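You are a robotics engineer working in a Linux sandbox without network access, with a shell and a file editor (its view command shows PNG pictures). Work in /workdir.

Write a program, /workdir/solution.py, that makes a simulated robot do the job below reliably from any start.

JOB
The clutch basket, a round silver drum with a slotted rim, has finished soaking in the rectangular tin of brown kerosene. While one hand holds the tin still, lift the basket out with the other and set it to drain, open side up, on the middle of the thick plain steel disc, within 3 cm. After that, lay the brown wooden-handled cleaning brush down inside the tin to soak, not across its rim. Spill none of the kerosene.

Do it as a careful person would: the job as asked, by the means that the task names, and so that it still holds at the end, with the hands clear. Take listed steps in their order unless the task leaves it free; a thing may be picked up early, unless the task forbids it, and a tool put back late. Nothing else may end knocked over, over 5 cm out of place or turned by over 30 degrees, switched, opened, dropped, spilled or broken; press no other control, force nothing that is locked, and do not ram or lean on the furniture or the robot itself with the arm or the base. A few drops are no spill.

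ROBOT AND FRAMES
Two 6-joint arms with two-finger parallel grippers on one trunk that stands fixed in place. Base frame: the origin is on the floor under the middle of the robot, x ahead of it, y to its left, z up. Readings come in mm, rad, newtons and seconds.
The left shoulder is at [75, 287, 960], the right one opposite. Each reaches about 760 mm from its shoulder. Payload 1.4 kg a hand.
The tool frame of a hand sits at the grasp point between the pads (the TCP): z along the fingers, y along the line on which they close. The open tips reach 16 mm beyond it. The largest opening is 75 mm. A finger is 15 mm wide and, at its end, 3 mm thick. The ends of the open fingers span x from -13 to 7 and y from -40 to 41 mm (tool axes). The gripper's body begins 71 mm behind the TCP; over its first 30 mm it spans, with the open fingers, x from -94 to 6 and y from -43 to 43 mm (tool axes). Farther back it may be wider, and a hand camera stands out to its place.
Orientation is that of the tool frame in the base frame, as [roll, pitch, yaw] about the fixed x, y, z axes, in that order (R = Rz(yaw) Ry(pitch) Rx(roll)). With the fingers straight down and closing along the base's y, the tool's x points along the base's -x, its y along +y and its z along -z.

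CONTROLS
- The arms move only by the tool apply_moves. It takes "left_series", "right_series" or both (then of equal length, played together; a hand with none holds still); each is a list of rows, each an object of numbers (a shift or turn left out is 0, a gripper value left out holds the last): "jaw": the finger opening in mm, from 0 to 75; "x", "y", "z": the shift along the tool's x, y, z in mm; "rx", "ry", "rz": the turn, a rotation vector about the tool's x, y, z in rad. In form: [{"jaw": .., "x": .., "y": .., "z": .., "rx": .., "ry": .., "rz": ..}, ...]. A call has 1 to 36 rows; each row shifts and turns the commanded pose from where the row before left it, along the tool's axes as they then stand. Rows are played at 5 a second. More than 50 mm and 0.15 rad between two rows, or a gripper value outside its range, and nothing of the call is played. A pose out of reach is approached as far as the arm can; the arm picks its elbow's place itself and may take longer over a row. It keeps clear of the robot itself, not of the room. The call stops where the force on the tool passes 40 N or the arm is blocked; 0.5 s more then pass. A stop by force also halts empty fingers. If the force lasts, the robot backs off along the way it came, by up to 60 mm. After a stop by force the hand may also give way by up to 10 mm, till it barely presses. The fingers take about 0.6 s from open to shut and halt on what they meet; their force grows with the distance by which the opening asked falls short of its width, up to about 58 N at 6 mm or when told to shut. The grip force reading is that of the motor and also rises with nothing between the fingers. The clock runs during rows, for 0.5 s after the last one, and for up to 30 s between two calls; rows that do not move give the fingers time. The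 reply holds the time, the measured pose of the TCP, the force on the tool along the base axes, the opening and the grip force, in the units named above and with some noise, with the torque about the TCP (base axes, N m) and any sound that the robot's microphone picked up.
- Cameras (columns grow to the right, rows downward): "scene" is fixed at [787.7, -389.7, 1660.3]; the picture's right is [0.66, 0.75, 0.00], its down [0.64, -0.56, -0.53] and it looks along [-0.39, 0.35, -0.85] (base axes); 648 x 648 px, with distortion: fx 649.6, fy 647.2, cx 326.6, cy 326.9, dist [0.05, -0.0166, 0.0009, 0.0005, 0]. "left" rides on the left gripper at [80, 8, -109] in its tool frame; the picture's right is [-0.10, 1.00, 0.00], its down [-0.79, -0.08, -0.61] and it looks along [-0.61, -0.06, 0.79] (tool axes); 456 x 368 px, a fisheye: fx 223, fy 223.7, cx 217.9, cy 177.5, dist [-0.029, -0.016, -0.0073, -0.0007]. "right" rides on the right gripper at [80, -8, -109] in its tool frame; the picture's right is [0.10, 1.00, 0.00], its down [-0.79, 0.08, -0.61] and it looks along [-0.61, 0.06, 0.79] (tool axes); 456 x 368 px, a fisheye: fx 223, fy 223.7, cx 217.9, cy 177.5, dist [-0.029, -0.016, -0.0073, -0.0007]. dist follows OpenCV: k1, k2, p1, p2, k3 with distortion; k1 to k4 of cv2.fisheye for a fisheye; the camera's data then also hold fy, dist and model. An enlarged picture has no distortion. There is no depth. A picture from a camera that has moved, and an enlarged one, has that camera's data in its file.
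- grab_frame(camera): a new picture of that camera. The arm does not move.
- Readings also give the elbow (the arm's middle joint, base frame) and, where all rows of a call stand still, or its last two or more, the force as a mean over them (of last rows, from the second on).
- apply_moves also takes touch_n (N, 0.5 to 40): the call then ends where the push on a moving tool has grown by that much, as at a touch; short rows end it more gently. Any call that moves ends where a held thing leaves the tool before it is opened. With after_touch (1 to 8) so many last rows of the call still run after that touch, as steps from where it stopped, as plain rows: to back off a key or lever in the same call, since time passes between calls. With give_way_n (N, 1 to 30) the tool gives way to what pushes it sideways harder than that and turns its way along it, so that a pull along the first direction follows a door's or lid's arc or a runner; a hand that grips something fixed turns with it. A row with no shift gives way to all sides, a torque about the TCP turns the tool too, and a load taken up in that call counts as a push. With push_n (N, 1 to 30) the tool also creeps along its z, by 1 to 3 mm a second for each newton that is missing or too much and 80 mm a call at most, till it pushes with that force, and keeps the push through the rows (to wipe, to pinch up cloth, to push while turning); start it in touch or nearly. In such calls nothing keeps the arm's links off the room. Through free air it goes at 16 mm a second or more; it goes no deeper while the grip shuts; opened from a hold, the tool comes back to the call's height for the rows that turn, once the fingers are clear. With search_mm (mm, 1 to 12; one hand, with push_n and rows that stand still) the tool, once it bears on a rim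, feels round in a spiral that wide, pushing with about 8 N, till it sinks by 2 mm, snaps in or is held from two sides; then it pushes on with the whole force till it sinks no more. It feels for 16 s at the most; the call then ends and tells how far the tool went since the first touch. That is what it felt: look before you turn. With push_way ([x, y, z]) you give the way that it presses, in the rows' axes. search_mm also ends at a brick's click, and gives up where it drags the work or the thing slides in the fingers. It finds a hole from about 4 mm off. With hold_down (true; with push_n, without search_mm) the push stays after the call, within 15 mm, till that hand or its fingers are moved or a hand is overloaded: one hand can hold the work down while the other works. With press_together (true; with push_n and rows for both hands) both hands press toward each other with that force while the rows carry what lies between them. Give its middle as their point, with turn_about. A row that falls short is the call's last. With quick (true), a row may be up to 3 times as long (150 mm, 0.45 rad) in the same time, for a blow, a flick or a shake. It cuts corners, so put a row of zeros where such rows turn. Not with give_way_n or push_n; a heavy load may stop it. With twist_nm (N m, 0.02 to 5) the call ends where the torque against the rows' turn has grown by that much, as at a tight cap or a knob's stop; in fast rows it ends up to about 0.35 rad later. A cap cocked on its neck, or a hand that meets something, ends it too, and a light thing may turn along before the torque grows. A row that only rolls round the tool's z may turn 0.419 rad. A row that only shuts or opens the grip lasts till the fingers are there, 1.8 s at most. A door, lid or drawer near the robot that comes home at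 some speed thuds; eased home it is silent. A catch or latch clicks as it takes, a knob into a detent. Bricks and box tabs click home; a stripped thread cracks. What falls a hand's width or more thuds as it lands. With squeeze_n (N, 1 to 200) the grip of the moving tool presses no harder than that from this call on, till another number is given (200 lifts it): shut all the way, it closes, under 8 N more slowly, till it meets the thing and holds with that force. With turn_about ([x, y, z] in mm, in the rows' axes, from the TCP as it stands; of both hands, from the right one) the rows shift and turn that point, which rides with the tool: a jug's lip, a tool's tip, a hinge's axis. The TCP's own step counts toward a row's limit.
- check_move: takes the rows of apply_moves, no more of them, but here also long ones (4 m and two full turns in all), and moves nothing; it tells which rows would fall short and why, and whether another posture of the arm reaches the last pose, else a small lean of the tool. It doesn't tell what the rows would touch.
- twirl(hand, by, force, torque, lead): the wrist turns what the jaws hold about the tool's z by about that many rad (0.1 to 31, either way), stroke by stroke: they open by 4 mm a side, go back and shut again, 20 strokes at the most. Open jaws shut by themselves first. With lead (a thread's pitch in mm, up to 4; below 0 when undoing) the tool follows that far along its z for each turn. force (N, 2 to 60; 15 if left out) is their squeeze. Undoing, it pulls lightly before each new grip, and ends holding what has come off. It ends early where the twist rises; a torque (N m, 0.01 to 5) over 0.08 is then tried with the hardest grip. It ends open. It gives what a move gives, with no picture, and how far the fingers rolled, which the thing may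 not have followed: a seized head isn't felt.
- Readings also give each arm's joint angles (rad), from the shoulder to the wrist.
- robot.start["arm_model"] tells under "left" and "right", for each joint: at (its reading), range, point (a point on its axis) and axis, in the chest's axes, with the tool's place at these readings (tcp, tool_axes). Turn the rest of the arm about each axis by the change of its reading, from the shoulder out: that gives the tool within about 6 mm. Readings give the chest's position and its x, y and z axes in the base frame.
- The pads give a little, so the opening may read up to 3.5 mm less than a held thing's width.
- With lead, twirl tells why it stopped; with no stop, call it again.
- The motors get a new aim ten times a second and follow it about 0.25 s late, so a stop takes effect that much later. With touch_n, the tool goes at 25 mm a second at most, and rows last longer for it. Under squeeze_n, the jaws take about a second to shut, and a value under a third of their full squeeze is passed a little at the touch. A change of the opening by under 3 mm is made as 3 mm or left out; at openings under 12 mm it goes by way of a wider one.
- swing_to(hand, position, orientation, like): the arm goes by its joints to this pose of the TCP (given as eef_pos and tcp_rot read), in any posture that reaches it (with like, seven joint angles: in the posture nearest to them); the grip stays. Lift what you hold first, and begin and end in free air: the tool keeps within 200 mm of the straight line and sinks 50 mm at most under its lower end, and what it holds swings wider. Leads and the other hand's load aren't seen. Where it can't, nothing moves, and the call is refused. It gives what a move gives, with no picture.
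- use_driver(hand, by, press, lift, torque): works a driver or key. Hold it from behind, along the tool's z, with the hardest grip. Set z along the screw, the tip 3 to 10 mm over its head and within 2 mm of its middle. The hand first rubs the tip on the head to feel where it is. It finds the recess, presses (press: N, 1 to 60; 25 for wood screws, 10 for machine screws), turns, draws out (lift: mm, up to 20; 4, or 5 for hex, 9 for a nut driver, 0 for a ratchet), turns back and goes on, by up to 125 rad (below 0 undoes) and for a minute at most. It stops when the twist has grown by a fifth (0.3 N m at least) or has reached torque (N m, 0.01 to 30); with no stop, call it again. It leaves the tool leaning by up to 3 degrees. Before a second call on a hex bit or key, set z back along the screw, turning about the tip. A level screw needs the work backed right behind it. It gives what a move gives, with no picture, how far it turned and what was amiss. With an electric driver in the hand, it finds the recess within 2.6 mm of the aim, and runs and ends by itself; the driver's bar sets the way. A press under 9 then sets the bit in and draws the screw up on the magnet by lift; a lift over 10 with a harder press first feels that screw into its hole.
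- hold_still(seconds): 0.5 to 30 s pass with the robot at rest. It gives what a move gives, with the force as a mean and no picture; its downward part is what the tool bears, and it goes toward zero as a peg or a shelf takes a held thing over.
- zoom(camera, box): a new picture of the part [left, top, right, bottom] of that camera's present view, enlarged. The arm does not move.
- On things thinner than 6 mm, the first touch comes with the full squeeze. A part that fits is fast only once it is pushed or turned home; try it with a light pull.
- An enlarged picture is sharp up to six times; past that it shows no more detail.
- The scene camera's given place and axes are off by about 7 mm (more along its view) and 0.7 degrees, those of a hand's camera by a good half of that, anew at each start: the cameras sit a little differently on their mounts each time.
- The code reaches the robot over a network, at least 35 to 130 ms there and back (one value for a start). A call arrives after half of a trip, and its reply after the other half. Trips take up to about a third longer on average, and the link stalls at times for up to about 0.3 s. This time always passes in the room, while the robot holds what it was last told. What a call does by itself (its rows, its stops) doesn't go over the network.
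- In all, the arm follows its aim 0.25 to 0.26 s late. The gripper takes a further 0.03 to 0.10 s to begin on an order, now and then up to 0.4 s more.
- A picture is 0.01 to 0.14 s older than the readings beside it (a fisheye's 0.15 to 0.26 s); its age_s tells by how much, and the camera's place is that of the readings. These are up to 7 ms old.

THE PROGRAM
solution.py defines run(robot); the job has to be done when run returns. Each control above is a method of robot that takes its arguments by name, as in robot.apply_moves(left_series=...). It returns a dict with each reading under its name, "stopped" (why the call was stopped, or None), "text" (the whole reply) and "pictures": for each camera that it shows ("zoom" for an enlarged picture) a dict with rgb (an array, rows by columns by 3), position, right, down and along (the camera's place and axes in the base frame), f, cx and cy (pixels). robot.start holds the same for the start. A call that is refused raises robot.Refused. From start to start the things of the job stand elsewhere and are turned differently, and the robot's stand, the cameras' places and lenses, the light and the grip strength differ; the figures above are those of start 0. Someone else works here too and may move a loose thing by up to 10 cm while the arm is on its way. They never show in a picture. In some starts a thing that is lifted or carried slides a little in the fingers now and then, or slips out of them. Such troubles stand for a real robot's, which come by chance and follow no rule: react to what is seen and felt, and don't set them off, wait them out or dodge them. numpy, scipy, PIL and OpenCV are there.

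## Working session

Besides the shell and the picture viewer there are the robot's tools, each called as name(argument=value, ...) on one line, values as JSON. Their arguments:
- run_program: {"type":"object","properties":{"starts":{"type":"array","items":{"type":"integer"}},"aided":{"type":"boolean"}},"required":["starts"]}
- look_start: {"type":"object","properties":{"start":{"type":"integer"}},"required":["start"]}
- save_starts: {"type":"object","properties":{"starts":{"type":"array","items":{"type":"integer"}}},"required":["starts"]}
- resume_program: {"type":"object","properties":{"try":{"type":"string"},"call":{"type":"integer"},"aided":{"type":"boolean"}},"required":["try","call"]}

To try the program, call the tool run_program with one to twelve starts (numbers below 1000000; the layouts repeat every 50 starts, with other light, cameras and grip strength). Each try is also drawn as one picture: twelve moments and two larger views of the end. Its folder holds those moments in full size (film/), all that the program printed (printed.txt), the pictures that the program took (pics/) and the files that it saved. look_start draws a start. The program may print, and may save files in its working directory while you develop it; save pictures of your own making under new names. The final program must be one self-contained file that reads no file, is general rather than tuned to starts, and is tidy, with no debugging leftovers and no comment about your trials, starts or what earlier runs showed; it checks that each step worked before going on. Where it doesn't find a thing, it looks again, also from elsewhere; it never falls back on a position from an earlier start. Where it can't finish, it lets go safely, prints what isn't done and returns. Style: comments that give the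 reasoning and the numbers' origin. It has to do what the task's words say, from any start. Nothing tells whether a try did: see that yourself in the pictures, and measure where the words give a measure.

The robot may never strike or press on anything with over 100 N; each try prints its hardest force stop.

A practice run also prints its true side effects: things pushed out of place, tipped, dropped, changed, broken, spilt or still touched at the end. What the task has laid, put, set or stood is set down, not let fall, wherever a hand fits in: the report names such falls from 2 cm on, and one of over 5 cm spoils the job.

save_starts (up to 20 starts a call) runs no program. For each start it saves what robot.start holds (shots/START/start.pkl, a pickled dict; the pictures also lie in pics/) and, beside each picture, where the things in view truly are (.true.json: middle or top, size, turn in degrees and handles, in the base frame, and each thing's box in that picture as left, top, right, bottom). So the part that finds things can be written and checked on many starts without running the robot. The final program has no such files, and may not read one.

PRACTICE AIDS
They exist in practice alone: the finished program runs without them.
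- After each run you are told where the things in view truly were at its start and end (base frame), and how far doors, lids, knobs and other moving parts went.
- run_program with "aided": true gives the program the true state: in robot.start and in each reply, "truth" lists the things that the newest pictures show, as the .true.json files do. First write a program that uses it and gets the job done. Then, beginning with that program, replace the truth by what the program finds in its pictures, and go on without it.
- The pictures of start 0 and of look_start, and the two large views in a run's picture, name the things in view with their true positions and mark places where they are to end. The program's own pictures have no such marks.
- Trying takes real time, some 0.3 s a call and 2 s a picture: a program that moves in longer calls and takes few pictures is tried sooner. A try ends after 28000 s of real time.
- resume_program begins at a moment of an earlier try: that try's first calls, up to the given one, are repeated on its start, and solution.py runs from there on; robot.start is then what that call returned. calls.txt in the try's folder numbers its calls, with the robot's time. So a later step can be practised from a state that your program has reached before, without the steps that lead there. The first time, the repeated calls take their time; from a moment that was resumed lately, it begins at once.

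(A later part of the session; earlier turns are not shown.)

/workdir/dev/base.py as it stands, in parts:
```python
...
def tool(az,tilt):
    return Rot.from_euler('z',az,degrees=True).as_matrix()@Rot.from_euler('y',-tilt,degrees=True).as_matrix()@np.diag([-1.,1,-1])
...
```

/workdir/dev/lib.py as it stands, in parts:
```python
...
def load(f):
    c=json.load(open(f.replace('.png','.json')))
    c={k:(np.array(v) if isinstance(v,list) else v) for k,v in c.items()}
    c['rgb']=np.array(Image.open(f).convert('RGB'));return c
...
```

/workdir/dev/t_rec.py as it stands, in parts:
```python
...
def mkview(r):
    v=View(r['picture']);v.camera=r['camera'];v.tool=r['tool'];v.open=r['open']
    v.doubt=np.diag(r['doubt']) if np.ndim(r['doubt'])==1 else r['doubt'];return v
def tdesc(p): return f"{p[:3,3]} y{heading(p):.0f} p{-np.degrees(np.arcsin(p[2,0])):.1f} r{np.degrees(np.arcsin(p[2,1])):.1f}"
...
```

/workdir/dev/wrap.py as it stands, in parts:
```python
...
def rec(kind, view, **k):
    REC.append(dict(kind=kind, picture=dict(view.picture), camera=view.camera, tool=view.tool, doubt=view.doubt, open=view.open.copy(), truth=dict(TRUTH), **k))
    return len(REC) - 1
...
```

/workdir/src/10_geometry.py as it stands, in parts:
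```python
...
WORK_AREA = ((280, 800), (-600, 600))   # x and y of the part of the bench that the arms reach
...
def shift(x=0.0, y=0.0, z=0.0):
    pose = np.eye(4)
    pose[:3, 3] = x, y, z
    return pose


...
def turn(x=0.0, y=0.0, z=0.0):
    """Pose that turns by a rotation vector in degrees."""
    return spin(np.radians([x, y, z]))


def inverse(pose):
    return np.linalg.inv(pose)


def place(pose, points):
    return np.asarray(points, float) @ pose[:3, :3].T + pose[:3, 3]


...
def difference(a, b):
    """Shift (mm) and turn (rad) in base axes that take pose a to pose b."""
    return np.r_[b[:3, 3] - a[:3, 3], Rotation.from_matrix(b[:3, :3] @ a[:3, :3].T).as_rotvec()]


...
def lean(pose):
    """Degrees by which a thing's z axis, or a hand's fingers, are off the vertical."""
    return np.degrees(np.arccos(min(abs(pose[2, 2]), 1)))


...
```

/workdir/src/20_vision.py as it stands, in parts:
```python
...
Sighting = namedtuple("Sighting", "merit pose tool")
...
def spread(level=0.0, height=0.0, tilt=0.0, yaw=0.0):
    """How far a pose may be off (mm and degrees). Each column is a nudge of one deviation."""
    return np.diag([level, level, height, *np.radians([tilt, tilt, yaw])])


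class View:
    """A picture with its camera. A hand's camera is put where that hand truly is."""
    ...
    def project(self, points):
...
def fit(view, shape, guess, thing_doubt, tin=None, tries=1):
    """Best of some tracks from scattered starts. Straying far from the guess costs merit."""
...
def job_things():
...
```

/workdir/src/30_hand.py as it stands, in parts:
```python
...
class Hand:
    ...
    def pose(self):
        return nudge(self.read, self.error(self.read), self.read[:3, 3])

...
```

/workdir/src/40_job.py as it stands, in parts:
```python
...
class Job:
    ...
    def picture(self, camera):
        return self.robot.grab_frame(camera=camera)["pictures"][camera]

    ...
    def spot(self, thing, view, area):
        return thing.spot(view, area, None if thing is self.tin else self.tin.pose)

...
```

View /workdir/dev/a.png

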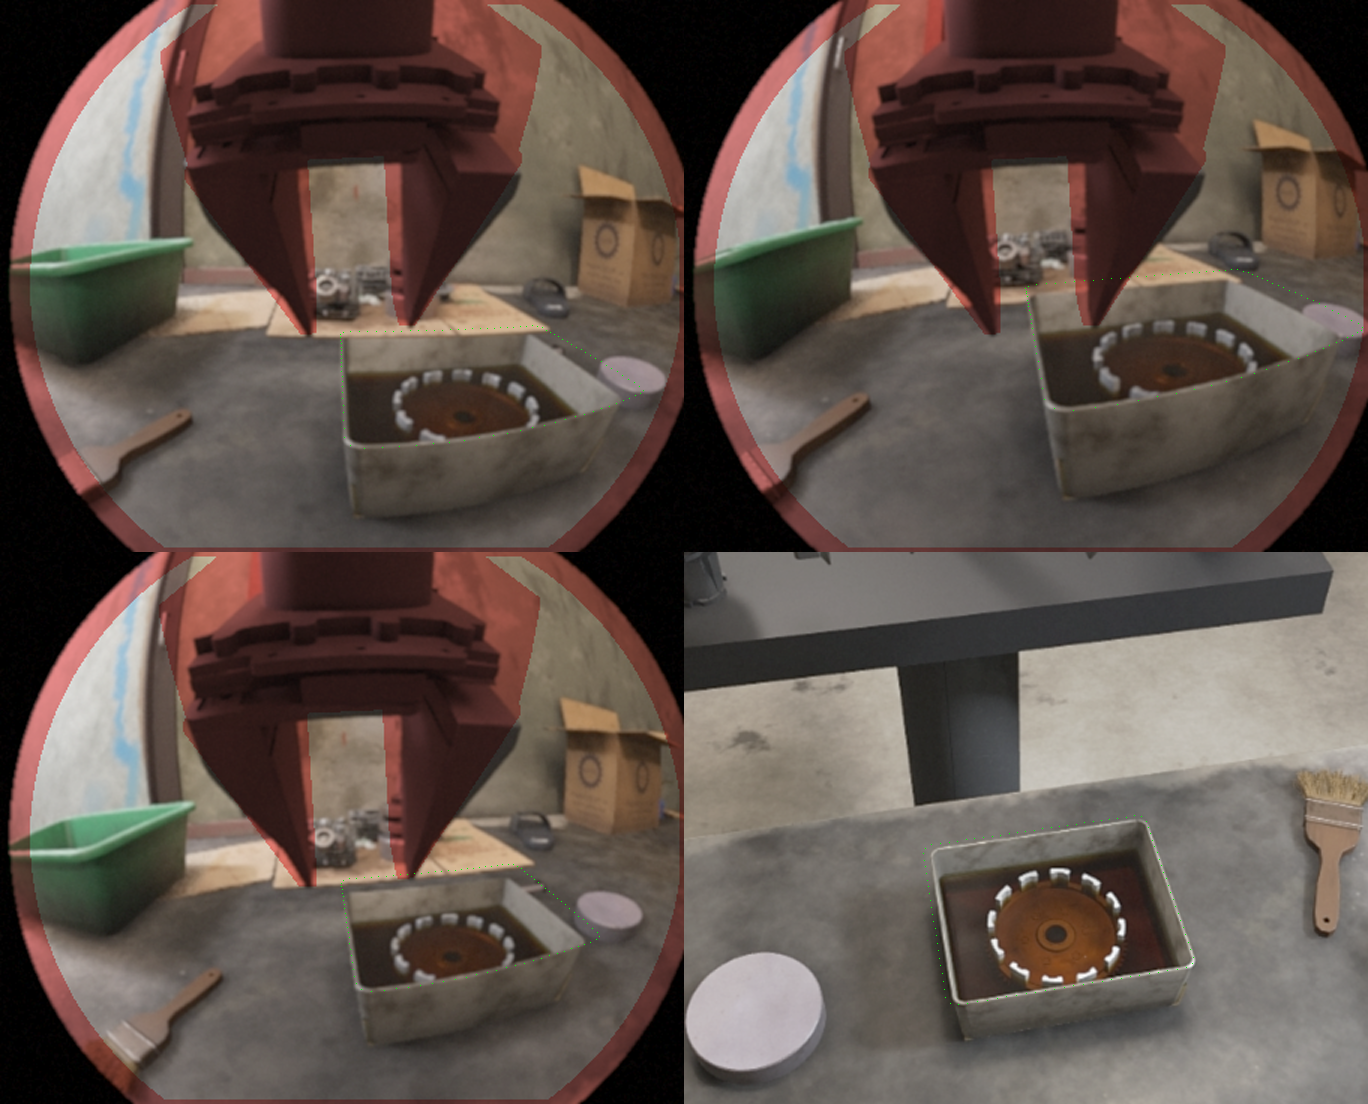

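```bash
cd /workdir && ls shots | tr '\n' ' '; echo; python3 - <<'E'
import json,glob,os
for s in sorted(int(x) for x in os.listdir('shots') if x.isdigit()):
    f=[x for x in glob.glob(f'shots/{s}/pics/*scene*.true.json')]
    if not f: print(s,'none'); continue
    t=json.load(open(f[0]))
    things=t if isinstance(t,list) else t.get('things',t)
    print(s,[(x['name'].split()[-1],x.get('size')) for x in things])
E
```

```text
0 1 10 11 12 13 14 15 16 17 18 19 2 20 21 22 23 24 25 26 27 28 29 3 30 31 32 33 34 35 36 37 38 39 4 5 6 7 8 9 
0 [('basket', [134.0, 134.0, 43.0]), ('tin', [210.0, 170.0, 75.0]), ('disc', [118.0, 118.0, 26.0]), ('brush', [172.0, 57.0, 17.0])]
1 [('basket', [134.0, 134.0, 43.0]), ('tin', [210.0, 170.0, 75.0]), ('disc', [118.0, 118.0, 26.0]), ('brush', [172.0, 57.0, 17.0])]
2 [('basket', [134.0, 134.0, 43.0]), ('tin', [210.0, 170.0, 75.0]), ('disc', [118.0, 118.0, 26.0]), ('brush', [172.0, 57.0, 17.0])]
3 [('basket', [134.0, 134.0, 43.0]), ('tin', [210.0, 170.0, 75.0]), ('disc', [118.0, 118.0, 26.0]), ('brush', [172.0, 57.0, 17.0])]
4 [('basket', [134.0, 134.0, 43.0]), ('tin', [210.0, 170.0, 75.0]), ('disc', [118.0, 118.0, 26.0]), ('brush', [172.0, 57.0, 17.0]), ('shaft', [165.0, 34.0, 14.0])]
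5 [('basket', [134.0, 134.0, 43.0]), ('tin', [210.0, 170.0, 75.0]), ('disc', [118.0, 118.0, 26.0]), ('brush', [172.0, 57.0, 17.0])]
6 [('basket', [134.0, 134.0, 43.0]), ('tin', [210.0, 170.0, 75.0]), ('disc', [118.0, 118.0, 26.0]), ('brush', [172.0, 57.0, 17.0])]
7 [('basket', [134.0, 134.0, 43.0]), ('tin', [210.0, 170.0, 75.0]), ('disc', [118.0, 118.0, 26.0]), ('brush', [172.0, 57.0, 17.0])]
8 [('basket', [134.0, 134.0, 43.0]), ('tin', [210.0, 170.0, 75.0]), ('disc', [118.0, 118.0, 26.0]), ('brush', [172.0, 57.0, 17.0])]
9 [('basket', [134.0, 134.0, 43.0]), ('tin', [210.0, 170.0, 75.0]), ('disc', [118.0, 118.0, 26.0]), ('brush', [172.0, 57.0, 17.0])]
10 [('basket', [134.0, 134.0, 43.0]), ('tin', [210.0, 170.0, 75.0]), ('disc', [118.0, 118.0, 26.0]), ('brush', [172.0, 57.0, 17.0])]
11 [('basket', [134.0, 134.0, 43.0]), ('tin', [210.0, 170.0, 75.0]), ('disc', [118.0, 118.0, 26.0]), ('brush', [172.0, 57.0, 17.0])]
12 [('basket', [134.0, 134.0, 43.0]), ('tin', [210.0, 170.0, 75.0]), ('disc', [118.0, 118.0, 26.0]), ('brush', [172.0, 57.0, 17.0])]
13 [('basket', [134.0, 134.0, 43.0]), ('tin', [210.0, 170.0, 75.0]), ('disc', [118.0, 118.0, 26.0]), ('brush', [172.0, 57.0, 17.0]), ('shaft', [165.0, 34.0, 14.0])]
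14 [('basket', [134.0, 134.0, 43.0]), ('tin', [210.0, 170.0, 75.0]), ('disc', [118.0, 118.0, 26.0]), ('brush', [172.0, 57.0, 17.0])]
15 [('basket', [134.0, 134.0, 43.0]), ('tin', [210.0, 170.0, 75.0]), ('disc', [118.0, 118.0, 26.0]), ('brush', [172.0, 57.0, 17.0])]
16 [('basket', [134.0, 134.0, 43.0]), ('tin', [210.0, 170.0, 75.0]), ('disc', [118.0, 118.0, 26.0]), ('brush', [172.0, 57.0, 17.0])]
17 [('basket', [134.0, 134.0, 43.0]), ('tin', [210.0, 170.0, 75.0]), ('disc', [118.0, 118.0, 26.0]), ('brush', [172.0, 57.0, 17.0])]
18 [('basket', [134.0, 134.0, 43.0]), ('tin', [210.0, 170.0, 75.0]), ('disc', [118.0, 118.0, 26.0]), ('brush', [172.0, 57.0, 17.0])]
19 [('basket', [134.0, 134.0, 43.0]), ('tin', [210.0, 170.0, 75.0]), ('disc', [118.0, 118.0, 26.0]), ('brush', [172.0, 57.0, 17.0])]
20 [('basket', [134.0, 134.0, 43.0]), ('tin', [210.0, 170.0, 75.0]), ('disc', [118.0, 118.0, 26.0]), ('brush', [172.0, 57.0, 17.0])]
21 [('basket', [134.0, 134.0, 43.0]), ('tin', [210.0, 170.0, 75.0]), ('disc', [118.0, 118.0, 26.0]), ('brush', [172.0, 57.0, 17.0])]
22 [('basket', [134.0, 134.0, 43.0]), ('tin', [210.0, 170.0, 75.0]), ('disc', [118.0, 118.0, 26.0]), ('brush', [172.0, 57.0, 17.0])]
23 [('basket', [134.0, 134.0, 43.0]), ('tin', [210.0, 170.0, 75.0]), ('disc', [118.0, 118.0, 26.0]), ('brush', [172.0, 57.0, 17.0])]
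24 [('basket', [134.0, 134.0, 43.0]), ('tin', [210.0, 170.0, 75.0]), ('disc', [118.0, 118.0, 26.0]), ('brush', [172.0, 57.0, 17.0])]
25 [('basket', [134.0, 134.0, 43.0]), ('tin', [210.0, 170.0, 75.0]), ('disc', [118.0, 118.0, 26.0]), ('brush', [172.0, 57.0, 17.0])]
26 [('basket', [134.0, 134.0, 43.0]), ('tin', [210.0, 170.0, 75.0]), ('disc', [118.0, 118.0, 26.0]), ('brush', [172.0, 57.0, 17.0])]
27 [('basket', [134.0, 134.0, 43.0]), ('tin', [210.0, 170.0, 75.0]), ('disc', [118.0, 118.0, 26.0]), ('brush', [172.0, 57.0, 17.0])]
28 [('basket', [134.0, 134.0, 43.0]), ('tin', [210.0, 170.0, 75.0]), ('disc', [118.0, 118.0, 26.0]), ('brush', [172.0, 57.0, 17.0])]
29 [('basket', [134.0, 134.0, 43.0]), ('tin', [210.0, 170.0, 75.0]), ('disc', [118.0, 118.0, 26.0]), ('brush', [172.0, 57.0, 17.0])]
30 [('basket', [134.0, 134.0, 43.0]), ('tin', [210.0, 170.0, 75.0]), ('disc', [118.0, 118.0, 26.0]), ('brush', [172.0, 57.0, 17.0])]
31 [('basket', [134.0, 134.0, 43.0]), ('tin', [210.0, 170.0, 75.0]), ('disc', [118.0, 118.0, 26.0]), ('brush', [172.0, 57.0, 17.0])]
32 [('basket', [134.0, 134.0, 43.0]), ('tin', [210.0, 170.0, 75.0]), ('disc', [118.0, 118.0, 26.0]), ('brush', [172.0, 57.0, 17.0])]
33 [('basket', [134.0, 134.0, 43.0]), ('tin', [210.0, 170.0, 75.0]), ('disc', [118.0, 118.0, 26.0]), ('brush', [172.0, 57.0, 17.0])]
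34 [('basket', [134.0, 134.0, 43.0]), ('tin', [210.0, 170.0, 75.0]), ('disc', [118.0, 118.0, 26.0]), ('brush', [172.0, 57.0, 17.0])]
35 [('basket', [134.0, 134.0, 43.0]), ('tin', [210.0, 170.0, 75.0]), ('disc', [118.0, 118.0, 26.0]), ('brush', [172.0, 57.0, 17.0])]
36 [('basket', [134.0, 134.0, 43.0]), ('tin', [210.0, 170.0, 75.0]), ('disc', [118.0, 118.0, 26.0]), ('brush', [172.0, 57.0, 17.0])]
37 [('basket', [134.0, 134.0, 43.0]), ('tin', [210.0, 170.0, 75.0]), ('disc', [118.0, 118.0, 26.0]), ('brush', [172.0, 57.0, 17.0])]
38 [('basket', [134.0, 134.0, 43.0]), ('tin', [210.0, 170.0, 75.0]), ('disc', [118.0, 118.0, 26.0]), ('brush', [172.0, 57.0, 17.0]), ('shaft', [165.0, 34.0, 14.0])]
39 [('basket', [134.0, 134.0, 43.0]), ('tin', [210.0, 170.0, 75.0]), ('disc', [118.0, 118.0, 26.0]), ('brush', [172.0, 57.0, 17.0])]
```

```bash
cd /workdir && cat dev/lib.py; cat shots/34/pics/*scene*.true.json | head -c 1500; echo; cat > dev/x.py <<'E'
from lib import *
import lib, json, glob
ims=[]
for s in (34,19,35,33):
    st=pickle.load(open(f'shots/{s}/start.pkl','rb'));v=View(st['pictures']['scene'])
    tin=job_things()[0];b=tin.spot(v,WORK_AREA,None)
    c=v.project(b.pose[:3,3][None])[0].astype(int);k=3
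    x0,y0=c[0]-115,c[1]-90
    im=cv2.resize(v.picture['rgb'][y0:y0+200,x0:x0+230],None,fx=k,fy=k,interpolation=cv2.INTER_CUBIC)
    for q in (v.project(place(v.tool@inverse(b.tool)@b.pose,tin.shape.points))-(x0,y0)+.5)*k-.5: cv2.circle(im,tuple(map(int,q.round())),1,(0,255,0),-1)
    print(s,b.merit,b.pose[:3,3]);ims.append(im)
Image.fromarray(np.vstack([np.hstack(ims[:2]),np.hstack(ims[2:])])).save('dev/a.png')
E
python3 dev/x.py
```

```text
import sys,pickle,time,json,glob,os
from PIL import Image
exec(''.join(open(f'/workdir/src/{f}.py').read() for f in('10_geometry','20_vision','30_hand','40_job')))
np.set_printoptions(precision=1,suppress=True,linewidth=170)
def load(f):
    c=json.load(open(f.replace('.png','.json')))
    c={k:(np.array(v) if isinstance(v,list) else v) for k,v in c.items()}
    c['rgb']=np.array(Image.open(f).convert('RGB'));return c
def draw(v,shape,pose,im=None,col=(0,255,0),k=1):
    im=cv2.resize(v.picture['rgb'],None,fx=k,fy=k,interpolation=cv2.INTER_CUBIC) if im is None else im
    for p in (v.project(place(pose,shape.points))+.5)*k-.5: cv2.circle(im,(int(round(p[0])),int(round(p[1]))),0,col,-1)
    return im
{"time_s": 0.0, "things": [{"name": "clutch basket", "centre": [560.0, 20.0, 785.0], "size": [134.0, 134.0, 43.0], "yaw": -90.0, "tilt": 0, "foot_top_z": [764.0, 807.0], "box": [303, 378, 394, 457]}, {"name": "kerosene wash tin", "centre": [560.0, 20.0, 797.0], "size": [210.0, 170.0, 75.0], "yaw": -90.0, "tilt": 0, "foot_top_z": [760.0, 835.0], "box": [264, 346, 441, 492]}, {"name": "steel anvil disc", "centre": [586.0, -257.0, 773.0], "size": [118.0, 118.0, 26.0], "yaw": 33.0, "tilt": 0, "foot_top_z": [760.0, 786.0], "box": [101, 434, 195, 522]}, {"name": "cleaning brush", "centre": [514.0, 310.0, 767.0], "size": [172.0, 57.0, 17.0],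 "yaw": 156.0, "tilt": 1, "foot_top_z": [757.0, 777.0], "box": [511, 328, 553, 424]}]}
34 0.36129467879600907 [562.2  21.2 835. ]
19 0.6350277924340261 [591.1  10.6 835. ]
35 0.7928322199575959 [620.  28. 835.]
33 0.653446166202652 [556.5  17.1 835. ]
```

View /workdir/dev/a.png

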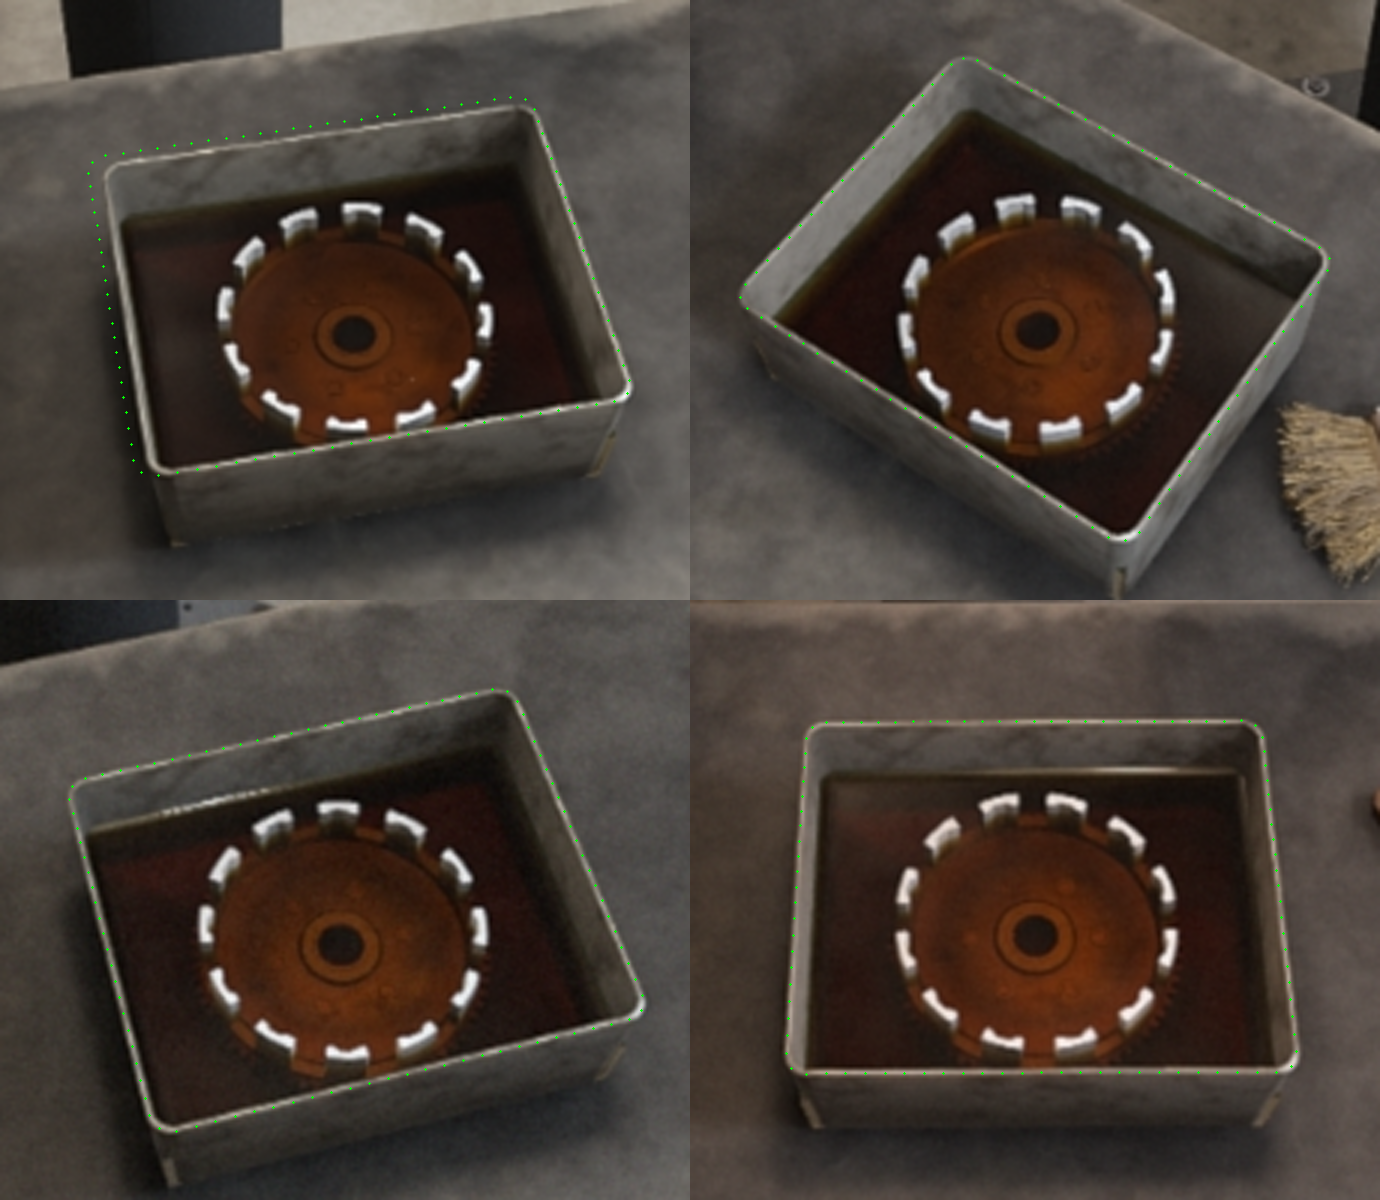

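```bash
cd /workdir && cat > dev/x.py <<'E'
from lib import *
import lib
from multiprocessing import Pool
def scaled(shape,k): return shape._replace(points=shape.points*k)
def one(s):
    st=pickle.load(open(f'shots/{s}/start.pkl','rb'));v=View(st['pictures']['scene'])
    out=f'{s:2d}'
    tinpose=None
    for th in job_things():
        b=th.spot(v,WORK_AREA,tinpose)
        if th.name=='tin': tinpose=b.pose
        d=v.doubt; v.doubt=spread()
        ks=np.arange(.92,1.06,.005)
        ms=[fit(v,scaled(th.shape,(k,k,1)),b.pose,spread(8,0,0,3)+0*spread(),None if th.name=='tin' else tinpose,3).merit for k in ks]
        v.doubt=d
        out+=f' {th.name} m{b.merit+.1:.2f} k{ks[np.argmax(ms)]:.3f} {max(ms):.2f} |'
    return out
with Pool(8) as p:
    for o in p.imap(one,range(40)): print(o)
E
nproc; time python3 dev/x.py
```

```text
2
 0 tin m0.94 k1.005 0.94 | basket m0.57 k1.040 0.86 | disc m0.96 k1.015 0.99 | brush m0.75 k1.015 0.77 |
 1 tin m0.86 k0.985 0.86 | basket m0.72 k1.020 0.80 | disc m0.91 k0.995 0.91 | brush m0.82 k0.990 0.82 |
 2 tin m0.68 k1.005 0.67 | basket m0.58 k1.045 0.89 | disc m0.93 k1.020 0.94 | brush m0.81 k1.030 0.91 |
 3 tin m0.71 k0.980 0.82 | basket m0.87 k1.010 0.90 | disc m0.91 k0.990 0.95 | brush m0.79 k1.005 0.79 |
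 4 tin m0.92 k0.985 0.92 | basket m0.77 k1.020 0.86 | disc m0.94 k1.005 0.94 | brush m0.90 k1.000 0.90 |
 5 tin m0.94 k0.975 0.95 | basket m0.85 k1.015 0.88 | disc m0.89 k0.980 0.91 | brush m0.87 k0.995 0.87 |
 6 tin m0.96 k0.995 0.97 | basket m0.72 k1.030 0.93 | disc m0.97 k0.995 0.97 | brush m0.78 k1.020 0.82 |
 7 tin m0.76 k0.990 0.80 | basket m0.78 k1.025 0.88 | disc m0.96 k0.995 0.96 | brush m0.87 k1.005 0.87 |
 8 tin m0.81 k0.980 0.84 | basket m0.83 k1.010 0.87 | disc m0.97 k0.985 0.98 | brush m0.76 k0.995 0.76 |
 9 tin m0.86 k0.995 0.86 | basket m0.71 k1.025 0.83 | disc m0.97 k1.000 0.97 | brush m0.83 k1.015 0.87 |
10 tin m0.92 k0.995 0.92 | basket m0.63 k1.030 0.84 | disc m0.94 k1.005 0.94 | brush m0.92 k1.015 0.93 |
11 tin m0.86 k1.000 0.86 | basket m0.54 k1.045 0.92 | disc m0.95 k1.015 0.96 | brush m0.85 k1.025 0.93 |
12 tin m0.46 k0.970 0.75 | basket m0.88 k1.010 0.89 | disc m0.93 k0.985 0.97 | brush m0.82 k0.990 0.83 |
13 tin m0.70 k1.010 0.71 | basket m0.57 k1.040 0.87 | disc m0.84 k1.005 0.84 | brush m0.55 k0.985 0.57 |
14 tin m0.90 k0.990 0.91 | basket m0.71 k1.025 0.79 | disc m0.97 k0.995 0.97 | brush m0.77 k1.005 0.78 |
15 tin m0.87 k0.995 0.87 | basket m0.74 k1.030 0.91 | disc m0.99 k0.995 0.99 | brush m0.73 k1.010 0.74 |
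16 tin m0.92 k0.985 0.92 | basket m0.82 k1.015 0.87 | disc m0.97 k0.990 0.97 | brush m0.83 k0.995 0.83 |
17 tin m0.96 k1.000 0.95 | basket m0.60 k1.035 0.88 | disc m0.98 k1.005 0.99 | brush m0.87 k1.025 0.90 |
18 tin m0.57 k0.980 0.75 | basket m0.88 k1.015 0.91 | disc m0.93 k0.985 0.97 | brush m0.90 k1.005 0.91 |
19 tin m0.74 k0.990 0.73 | basket m0.72 k1.025 0.87 | disc m0.92 k1.000 0.92 | brush m0.83 k1.005 0.83 |
20 tin m0.86 k1.005 0.86 | basket m0.54 k1.035 0.80 | disc m0.97 k1.005 0.96 | brush m0.86 k1.020 0.88 |
21 tin m0.83 k0.985 0.84 | basket m0.74 k1.020 0.81 | disc m0.83 k0.995 0.83 | brush m0.89 k1.010 0.89 |
22 tin m0.84 k0.975 0.86 | basket m0.75 k1.005 0.77 | disc m0.95 k0.980 0.98 | brush m0.85 k0.985 0.88 |
23 tin m0.83 k1.000 0.82 | basket m0.75 k1.005 0.75 | disc m0.93 k1.005 0.94 | brush m0.75 k1.030 0.86 |
24 tin m0.61 k0.985 0.66 | basket m0.81 k1.020 0.88 | disc m0.96 k0.995 0.95 | brush m0.90 k1.005 0.90 |
25 tin m0.70 k0.990 0.72 | basket m0.76 k1.030 0.90 | disc m0.96 k1.005 0.96 | brush m0.91 k1.010 0.91 |
26 tin m0.95 k0.980 0.96 | basket m0.85 k1.015 0.89 | disc m0.97 k0.985 0.98 | brush m0.91 k0.995 0.92 |
27 tin m0.93 k0.985 0.95 | basket m0.82 k1.020 0.93 | disc m0.96 k0.995 0.96 | brush m0.81 k1.000 0.81 |
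28 tin m0.92 k0.995 0.93 | basket m0.71 k1.030 0.87 | disc m0.97 k0.995 0.97 | brush m0.93 k1.015 0.94 |
29 tin m0.89 k1.000 0.88 | basket m0.67 k1.035 0.85 | disc m0.98 k1.000 0.97 | brush m0.78 k1.030 0.83 |
30 tin m0.72 k0.985 0.77 | basket m0.82 k1.020 0.87 | disc m0.95 k0.990 0.96 | brush m0.88 k1.005 0.89 |
31 tin m0.90 k1.005 0.91 | basket m0.62 k1.040 0.91 | disc m0.96 k1.005 0.96 | brush m0.74 k1.030 0.86 |
32 tin m0.86 k1.005 0.85 | basket m0.88 k1.005 0.88 | disc m0.91 k1.010 0.93 | brush m0.89 k1.020 0.91 |
33 tin m0.75 k0.975 0.83 | basket m0.85 k1.015 0.88 | disc m0.96 k0.990 0.96 | brush m0.85 k1.000 0.86 |
34 tin m0.46 k0.965 0.95 | basket m0.87 k1.000 0.87 | disc m0.76 k0.975 0.97 | brush m0.79 k0.990 0.81 |
35 tin m0.89 k0.975 0.92 | basket m0.86 k1.010 0.87 | disc m0.93 k0.980 0.98 | brush m0.85 k0.990 0.86 |
36 tin m0.78 k0.990 0.80 | basket m0.59 k1.025 0.75 | disc m0.97 k1.000 0.97 | brush m0.81 k1.015 0.83 |
37 tin m0.60 k0.975 0.74 | basket m0.75 k1.015 0.77 | disc m0.93 k0.990 0.95 | brush m0.92 k0.995 0.92 |
38 tin m0.69 k0.985 0.72 | basket m0.76 k1.020 0.81 | disc m0.96 k0.995 0.96 | brush m0.88 k1.000 0.88 |
39 tin m0.89 k0.995 0.90 | basket m0.71 k1.030 0.89 | disc m0.94 k1.005 0.95 | brush m0.92 k1.005 0.93 |
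real	2m39.591s
user	4m55.916s
sys	0m13.993s
```

```bash
cd /workdir && cat > dev/x.py <<'E'
from t_rec import *
R=pickle.load(open('runs/022_start34/rec.pkl','rb'))
D=[1,1,1,57.3,57.3,57.3]
for n in (4,5,6,7):
    r=R[n];v=mkview(r);th=job_things()[0]
    print(n,'tool',v.tool[:3,3],'cam',v.camera[:3,3])
    for doubt in (spread(5,7,4,3),spread(5,14,4,3)):
      v.doubt=doubt
      for g in ((560,20),(537,25)):
        b=fit(v,th.shape,shift(*g,835),spread(8,0,0,3),None,600)
        print('  ',g,doubt[2,2],f'{b.merit:.2f}',tdesc(b.pose),difference(v.tool,b.tool)*D)
E
time python3 dev/x.py
```

```text
4 tool [468.2 127.8 905.3] cam [339.2 138.1 945.3]
   (560, 20) 7.0 0.35 [551.8  25.2 835. ] y-1 p-0.0 r0.0 [ 2.9 -1.6  5.8 -4.  -3.6  1.6]
   (537, 25) 7.0 0.36 [539.7  25.4 835. ] y-1 p-0.0 r0.0 [-1.  -0.2 -0.6 -4.3 -4.7  0.7]
   (560, 20) 14.0 0.34 [556.2  24.2 835. ] y-1 p-0.0 r0.0 [ 1.  -0.5 13.4 -4.7 -2.1  1.1]
   (537, 25) 14.0 0.36 [539.7  25.3 835. ] y-1 p-0.0 r0.0 [-1.  -0.2 -0.8 -4.4 -4.8  0.7]
5 tool [446.9 137.3 902.6] cam [318.  150.6 941.9]
   (560, 20) 7.0 0.34 [551.3  24.5 835. ] y-1 p-0.0 r0.0 [ 3.6 -1.6  6.4 -0.6  1.7  2. ]
   (537, 25) 7.0 0.38 [536.6  26.5 835. ] y-2 p-0.0 r0.0 [ 0.1 -0.6 -1.9  0.4  0.3  1.4]
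   (560, 20) 14.0 0.36 [559.6  22.4 835. ] y-2 p-0.0 r0.0 [-0.  -0.8 13.1 -0.7 -1.1  1.2]
   (537, 25) 14.0 0.38 [536.   26.4 835. ] y-2 p-0.0 r0.0 [ 0.4 -0.5 -3.2  0.   0.1  1.5]
6 tool [490.3 132.  867.6] cam [361.5 146.8 906.7]
   (560, 20) 7.0 0.31 [552.8  25.5 835. ] y-1 p-0.0 r0.0 [ 2.9 -2.   8.  -0.6 -0.   1.8]
   (537, 25) 7.0 0.31 [537.8  27.  835. ] y-2 p-0.0 r0.0 [-0.3 -0.8  0.8 -0.3 -1.7  1.1]
   (560, 20) 14.0 0.34 [557.9  24.4 835. ] y-1 p-0.0 r0.0 [ 1.3 -1.5 14.5 -0.7  1.6  1. ]
   (537, 25) 14.0 0.31 [538.1  27.  835. ] y-2 p-0.0 r0.0 [-0.4 -0.8  1.1 -0.3 -1.6  1.1]
7 tool [422.8 133.2 942.8] cam [294.  148.8 981.5]
   (560, 20) 7.0 0.28 [555.8  21.8 835. ] y-0 p-0.0 r0.0 [ 1.5 -0.5  4.8 -1.8 -2.2  0.9]
   (537, 25) 7.0 0.31 [534.6  24.8 835. ] y-0 p-0.0 r0.0 [ 1.   0.1  0.2 -1.3  3.7  1.1]
   (560, 20) 14.0 0.32 [558.2  21.6 835. ] y-1 p-0.0 r0.0 [ 0.5 -0.4 11.  -1.4 -1.2  0.8]
   (537, 25) 14.0 0.31 [534.6  24.8 835. ] y-0 p-0.0 r0.0 [ 1.   0.1  0.4 -1.3  3.8  1.1]
real	0m59.318s
user	0m58.751s
sys	0m0.120s
```

```bash
cd /workdir && cat > dev/x.py <<'E'
from t_rec import *
R=pickle.load(open('runs/022_start34/rec.pkl','rb'))
D=[1,1,1,57.3,57.3,57.3]
ims=[]
for n,dz in ((4,14),(4,25),(6,14),(6,25)):
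    r=R[n];v=mkview(r);th=job_things()[0]
    v.doubt=spread(8,dz,4,3)
    b=fit(v,th.shape,shift(562,20,835),spread(8,0,0,3),None,600)
    print(n,dz,f'{b.merit:.2f}',tdesc(b.pose),difference(v.tool,b.tool)*D)
    p=v.tool@inverse(b.tool)@b.pose;k=3
    im=np.clip(255*(v.picture['rgb']/255.)**.7,0,255).astype(np.uint8)
    im=cv2.resize(im,None,fx=k,fy=k,interpolation=cv2.INTER_CUBIC)
    for q in (v.project(place(p,th.shape.points))+.5)*k-.5: cv2.circle(im,tuple(map(int,q.round())),1,(0,255,0),-1)
    ims.append(im[::-1,::-1][520:1060,640:1340])
Image.fromarray(np.vstack([np.hstack(ims[:2]),np.hstack(ims[2:])])).save('dev/a.png')
E
time python3 dev/x.py
```

```text
4 14 0.34 [558.5  22.9 835. ] y-1 p-0.0 r0.0 [ 3.1 -1.8 13.2 -4.8 -2.2  1.2]
4 25 0.37 [561.1  22.7 835. ] y-1 p-0.0 r0.0 [ 0.6 -1.1 19.9 -4.8 -1.   0.9]
6 14 0.34 [559.7  23.2 835. ] y-1 p-0.0 r0.0 [ 2.8 -2.9 14.6 -0.7  1.6  1.2]
6 25 0.35 [560.8  23.  835. ] y-1 p-0.0 r0.0 [ 1.9 -2.8 16.6 -0.6  2.   1. ]
real	0m16.336s
user	0m16.275s
sys	0m0.073s
```

View /workdir/dev/a.png

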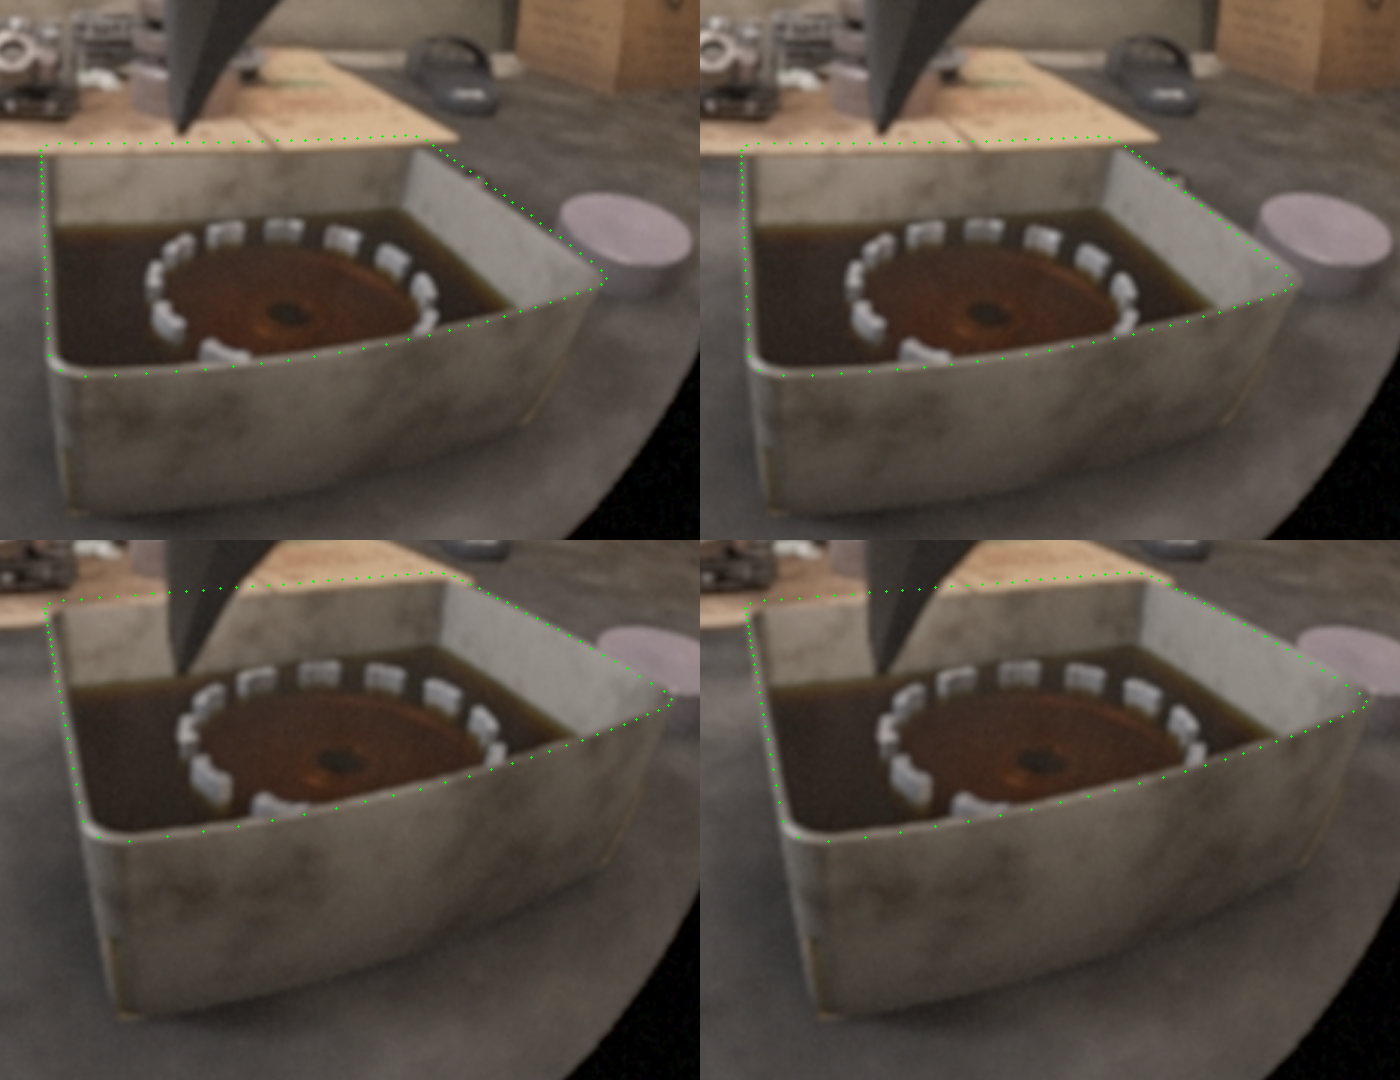

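```bash
cd /workdir && ls runs | tr '\n' ' '; df -h /workdir | tail -1; cat > dev/x.py <<'E'
from t_rec import *
R=pickle.load(open('runs/022_start34/rec.pkl','rb'))
def corners(t):
    c=np.array(list(itertools.product((-.5,.5),repeat=3)))*t['size']
    return place(shift(*t['centre'])@turn(z=t['yaw']),c)
for n in (4,6):
    r=R[n];v=mkview(r);th=job_things()[0]
    v.doubt=spread(8,25,4,3)
    b=fit(v,th.shape,shift(560,20,835),spread(),None,300)
    v.camera=b.tool@inverse(v.tool)@v.camera
    print(difference(v.tool,b.tool)*[1,1,1,57,57,57])
    for k,t in r['truth'].items():
        p=v.project(corners(t));print(k,t['box'],np.r_[p.min(0),p.max(0)])
    print(r['truth']['tin'])
E
python3 dev/x.py
```

```text
002_start1 004_start0 005_start0 005_start17 005_start4 005_start9 006_start17 007_start17 007_start4 007_start9 008_start1 008_start4 009_start26 009_start5 009_start8 010_start4 011_start4 012_start17 013_start1 013_start13 013_start17 013_start2 014_start2 015_start1 015_start11 015_start12 015_start2 015_start27 015_start3 015_start30 015_start32 016_start1 017_start1 018_start1 019_start1 019_start10 019_start15 019_start18 019_start20 019_start21 019_start22 019_start24 019_start28 019_start29 019_start35 019_start37 020_start0 020_start14 020_start15 020_start16 020_start21 020_start24 020_start4 020_start5 020_start6 020_start7 020_start8 020_start9 021_start1 022_start19 022_start23 022_start25 022_start26 022_start31 022_start33 022_start34 022_start36 /dev/vda        252G  3.5G   78G   5% /
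[-0.7 -5.2 17.6 -5.  -1.3  1.9]Traceback (most recent call last):
  File "/workdir/dev/x.py", line 13, in <module>
    p=v.project(corners(t));print(k,t['box'],np.r_[p.min(0),p.max(0)])
                                    ~^^^^^^^
KeyError: 'box'
```

```bash
cd /workdir && cat > dev/mk_tins.py <<'E'
# dataset of hand-camera views of the tin (one per picture), with what is known about them
from t_rec import *
out=[]
for f in sorted(glob.glob('runs/*/rec.pkl')):
    run=f.split('/')[1]
    if int(run[:3])<15 or run[:3] in('016','017','018','021'): continue
    R=pickle.load(open(f,'rb'))
    for n,r in enumerate(R):
        if r['kind']=='spot' and r['name']=='tin' and r['picture']['rgb'].shape[0]<600 and 'tin' in r['truth']:
            r=dict(r,run=run,n=n)
            nx=R[n+1] if n+1<len(R) else None
            r['next']=nx['result'] if nx and nx['name']=='basket' and nx['picture']['rgb'].shape[0]<600 and (nx['picture']['rgb']==r['picture']['rgb']).all() else None
            out.append(r)
print(len(out));pickle.dump(out,open('dev/tins.pkl','wb'))
import collections
c=collections.Counter()
for r in out:
    T=r['truth'];side='R' if r['next'] is not None else 'L'
    inb='basket' in T and np.hypot(*np.subtract(T['basket']['centre'],T['tin']['centre'])[:2])<3 and T['basket']['centre'][2]<787
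    c[side,inb,int(lean(r['tool'])//10*10),int((r['camera'][2,3]-835)//40*40)]+=1
for k in sorted(c): print(k,c[k])
print(out[0]['truth']['tin'])
E
python3 dev/mk_tins.py
```

```text
382
('L', np.False_, 0, 120) 7
('L', np.False_, 0, 160) 4
('L', np.False_, 10, 120) 19
('L', np.False_, 10, 160) 4
('L', np.False_, 20, 80) 1
('L', np.False_, 20, 120) 46
('L', np.False_, 30, 80) 20
('L', np.False_, 30, 120) 16
('L', True, 0, 120) 4
('L', True, 0, 160) 5
('L', True, 10, 80) 8
('L', True, 10, 120) 19
('L', True, 10, 160) 12
('L', True, 20, 80) 8
('L', True, 20, 120) 8
('L', True, 30, 40) 14
('L', True, 30, 80) 22
('L', True, 30, 120) 22
('R', np.False_, 20, 40) 1
('R', np.False_, 20, 120) 2
('R', np.False_, 30, 40) 4
('R', np.False_, 30, 80) 8
('R', np.False_, 40, 40) 4
('R', np.False_, 40, 80) 3
('R', np.False_, 40, 120) 1
('R', True, 20, 40) 20
('R', True, 20, 80) 1
('R', True, 20, 120) 26
('R', True, 30, 40) 15
('R', True, 30, 80) 28
('R', True, 30, 120) 1
('R', True, 40, 40) 10
('R', True, 40, 80) 13
('R', True, 50, 40) 2
('R', True, 50, 80) 4
{'name': 'kerosene wash tin', 'centre': [610.0, -30.0, 797.0], 'size': [210.0, 170.0, 75.0], 'yaw': -90.0, 'tilt': 0, 'foot_top_z': [760.0, 835.0]}
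```

```bash
cd /workdir && cat > dev/x.py <<'E'
from t_rec import *
D=pickle.load(open('dev/tins.pkl','rb'))
g=np.random.default_rng(1);ims=[]
for i in g.permutation(len(D))[:16]:
    r=D[i];v=mkview(r);b=Sighting(*r['result']);p=v.tool@inverse(b.tool)@b.pose
    c=v.project(place(p,[(0,0,-20)]))[0].astype(int)
    im=np.pad(np.clip(255*(v.picture['rgb']/255.)**.7,0,255).astype(np.uint8),((150,150),(150,150),(0,0)))
    im=im[c[1]+150-90:c[1]+150+90,c[0]+150-130:c[0]+150+130][::-1,::-1]
    im=cv2.resize(im,None,fx=1.5,fy=1.5,interpolation=cv2.INTER_CUBIC)
    cv2.putText(im,f'{i} m{b.merit:.2f}',(3,14),0,.5,(0,255,0));ims.append(im)
Image.fromarray(np.vstack([np.hstack(ims[i:i+4]) for i in range(0,16,4)])).save('dev/a.png')
E
python3 dev/x.py
```

```text
(no output)
```

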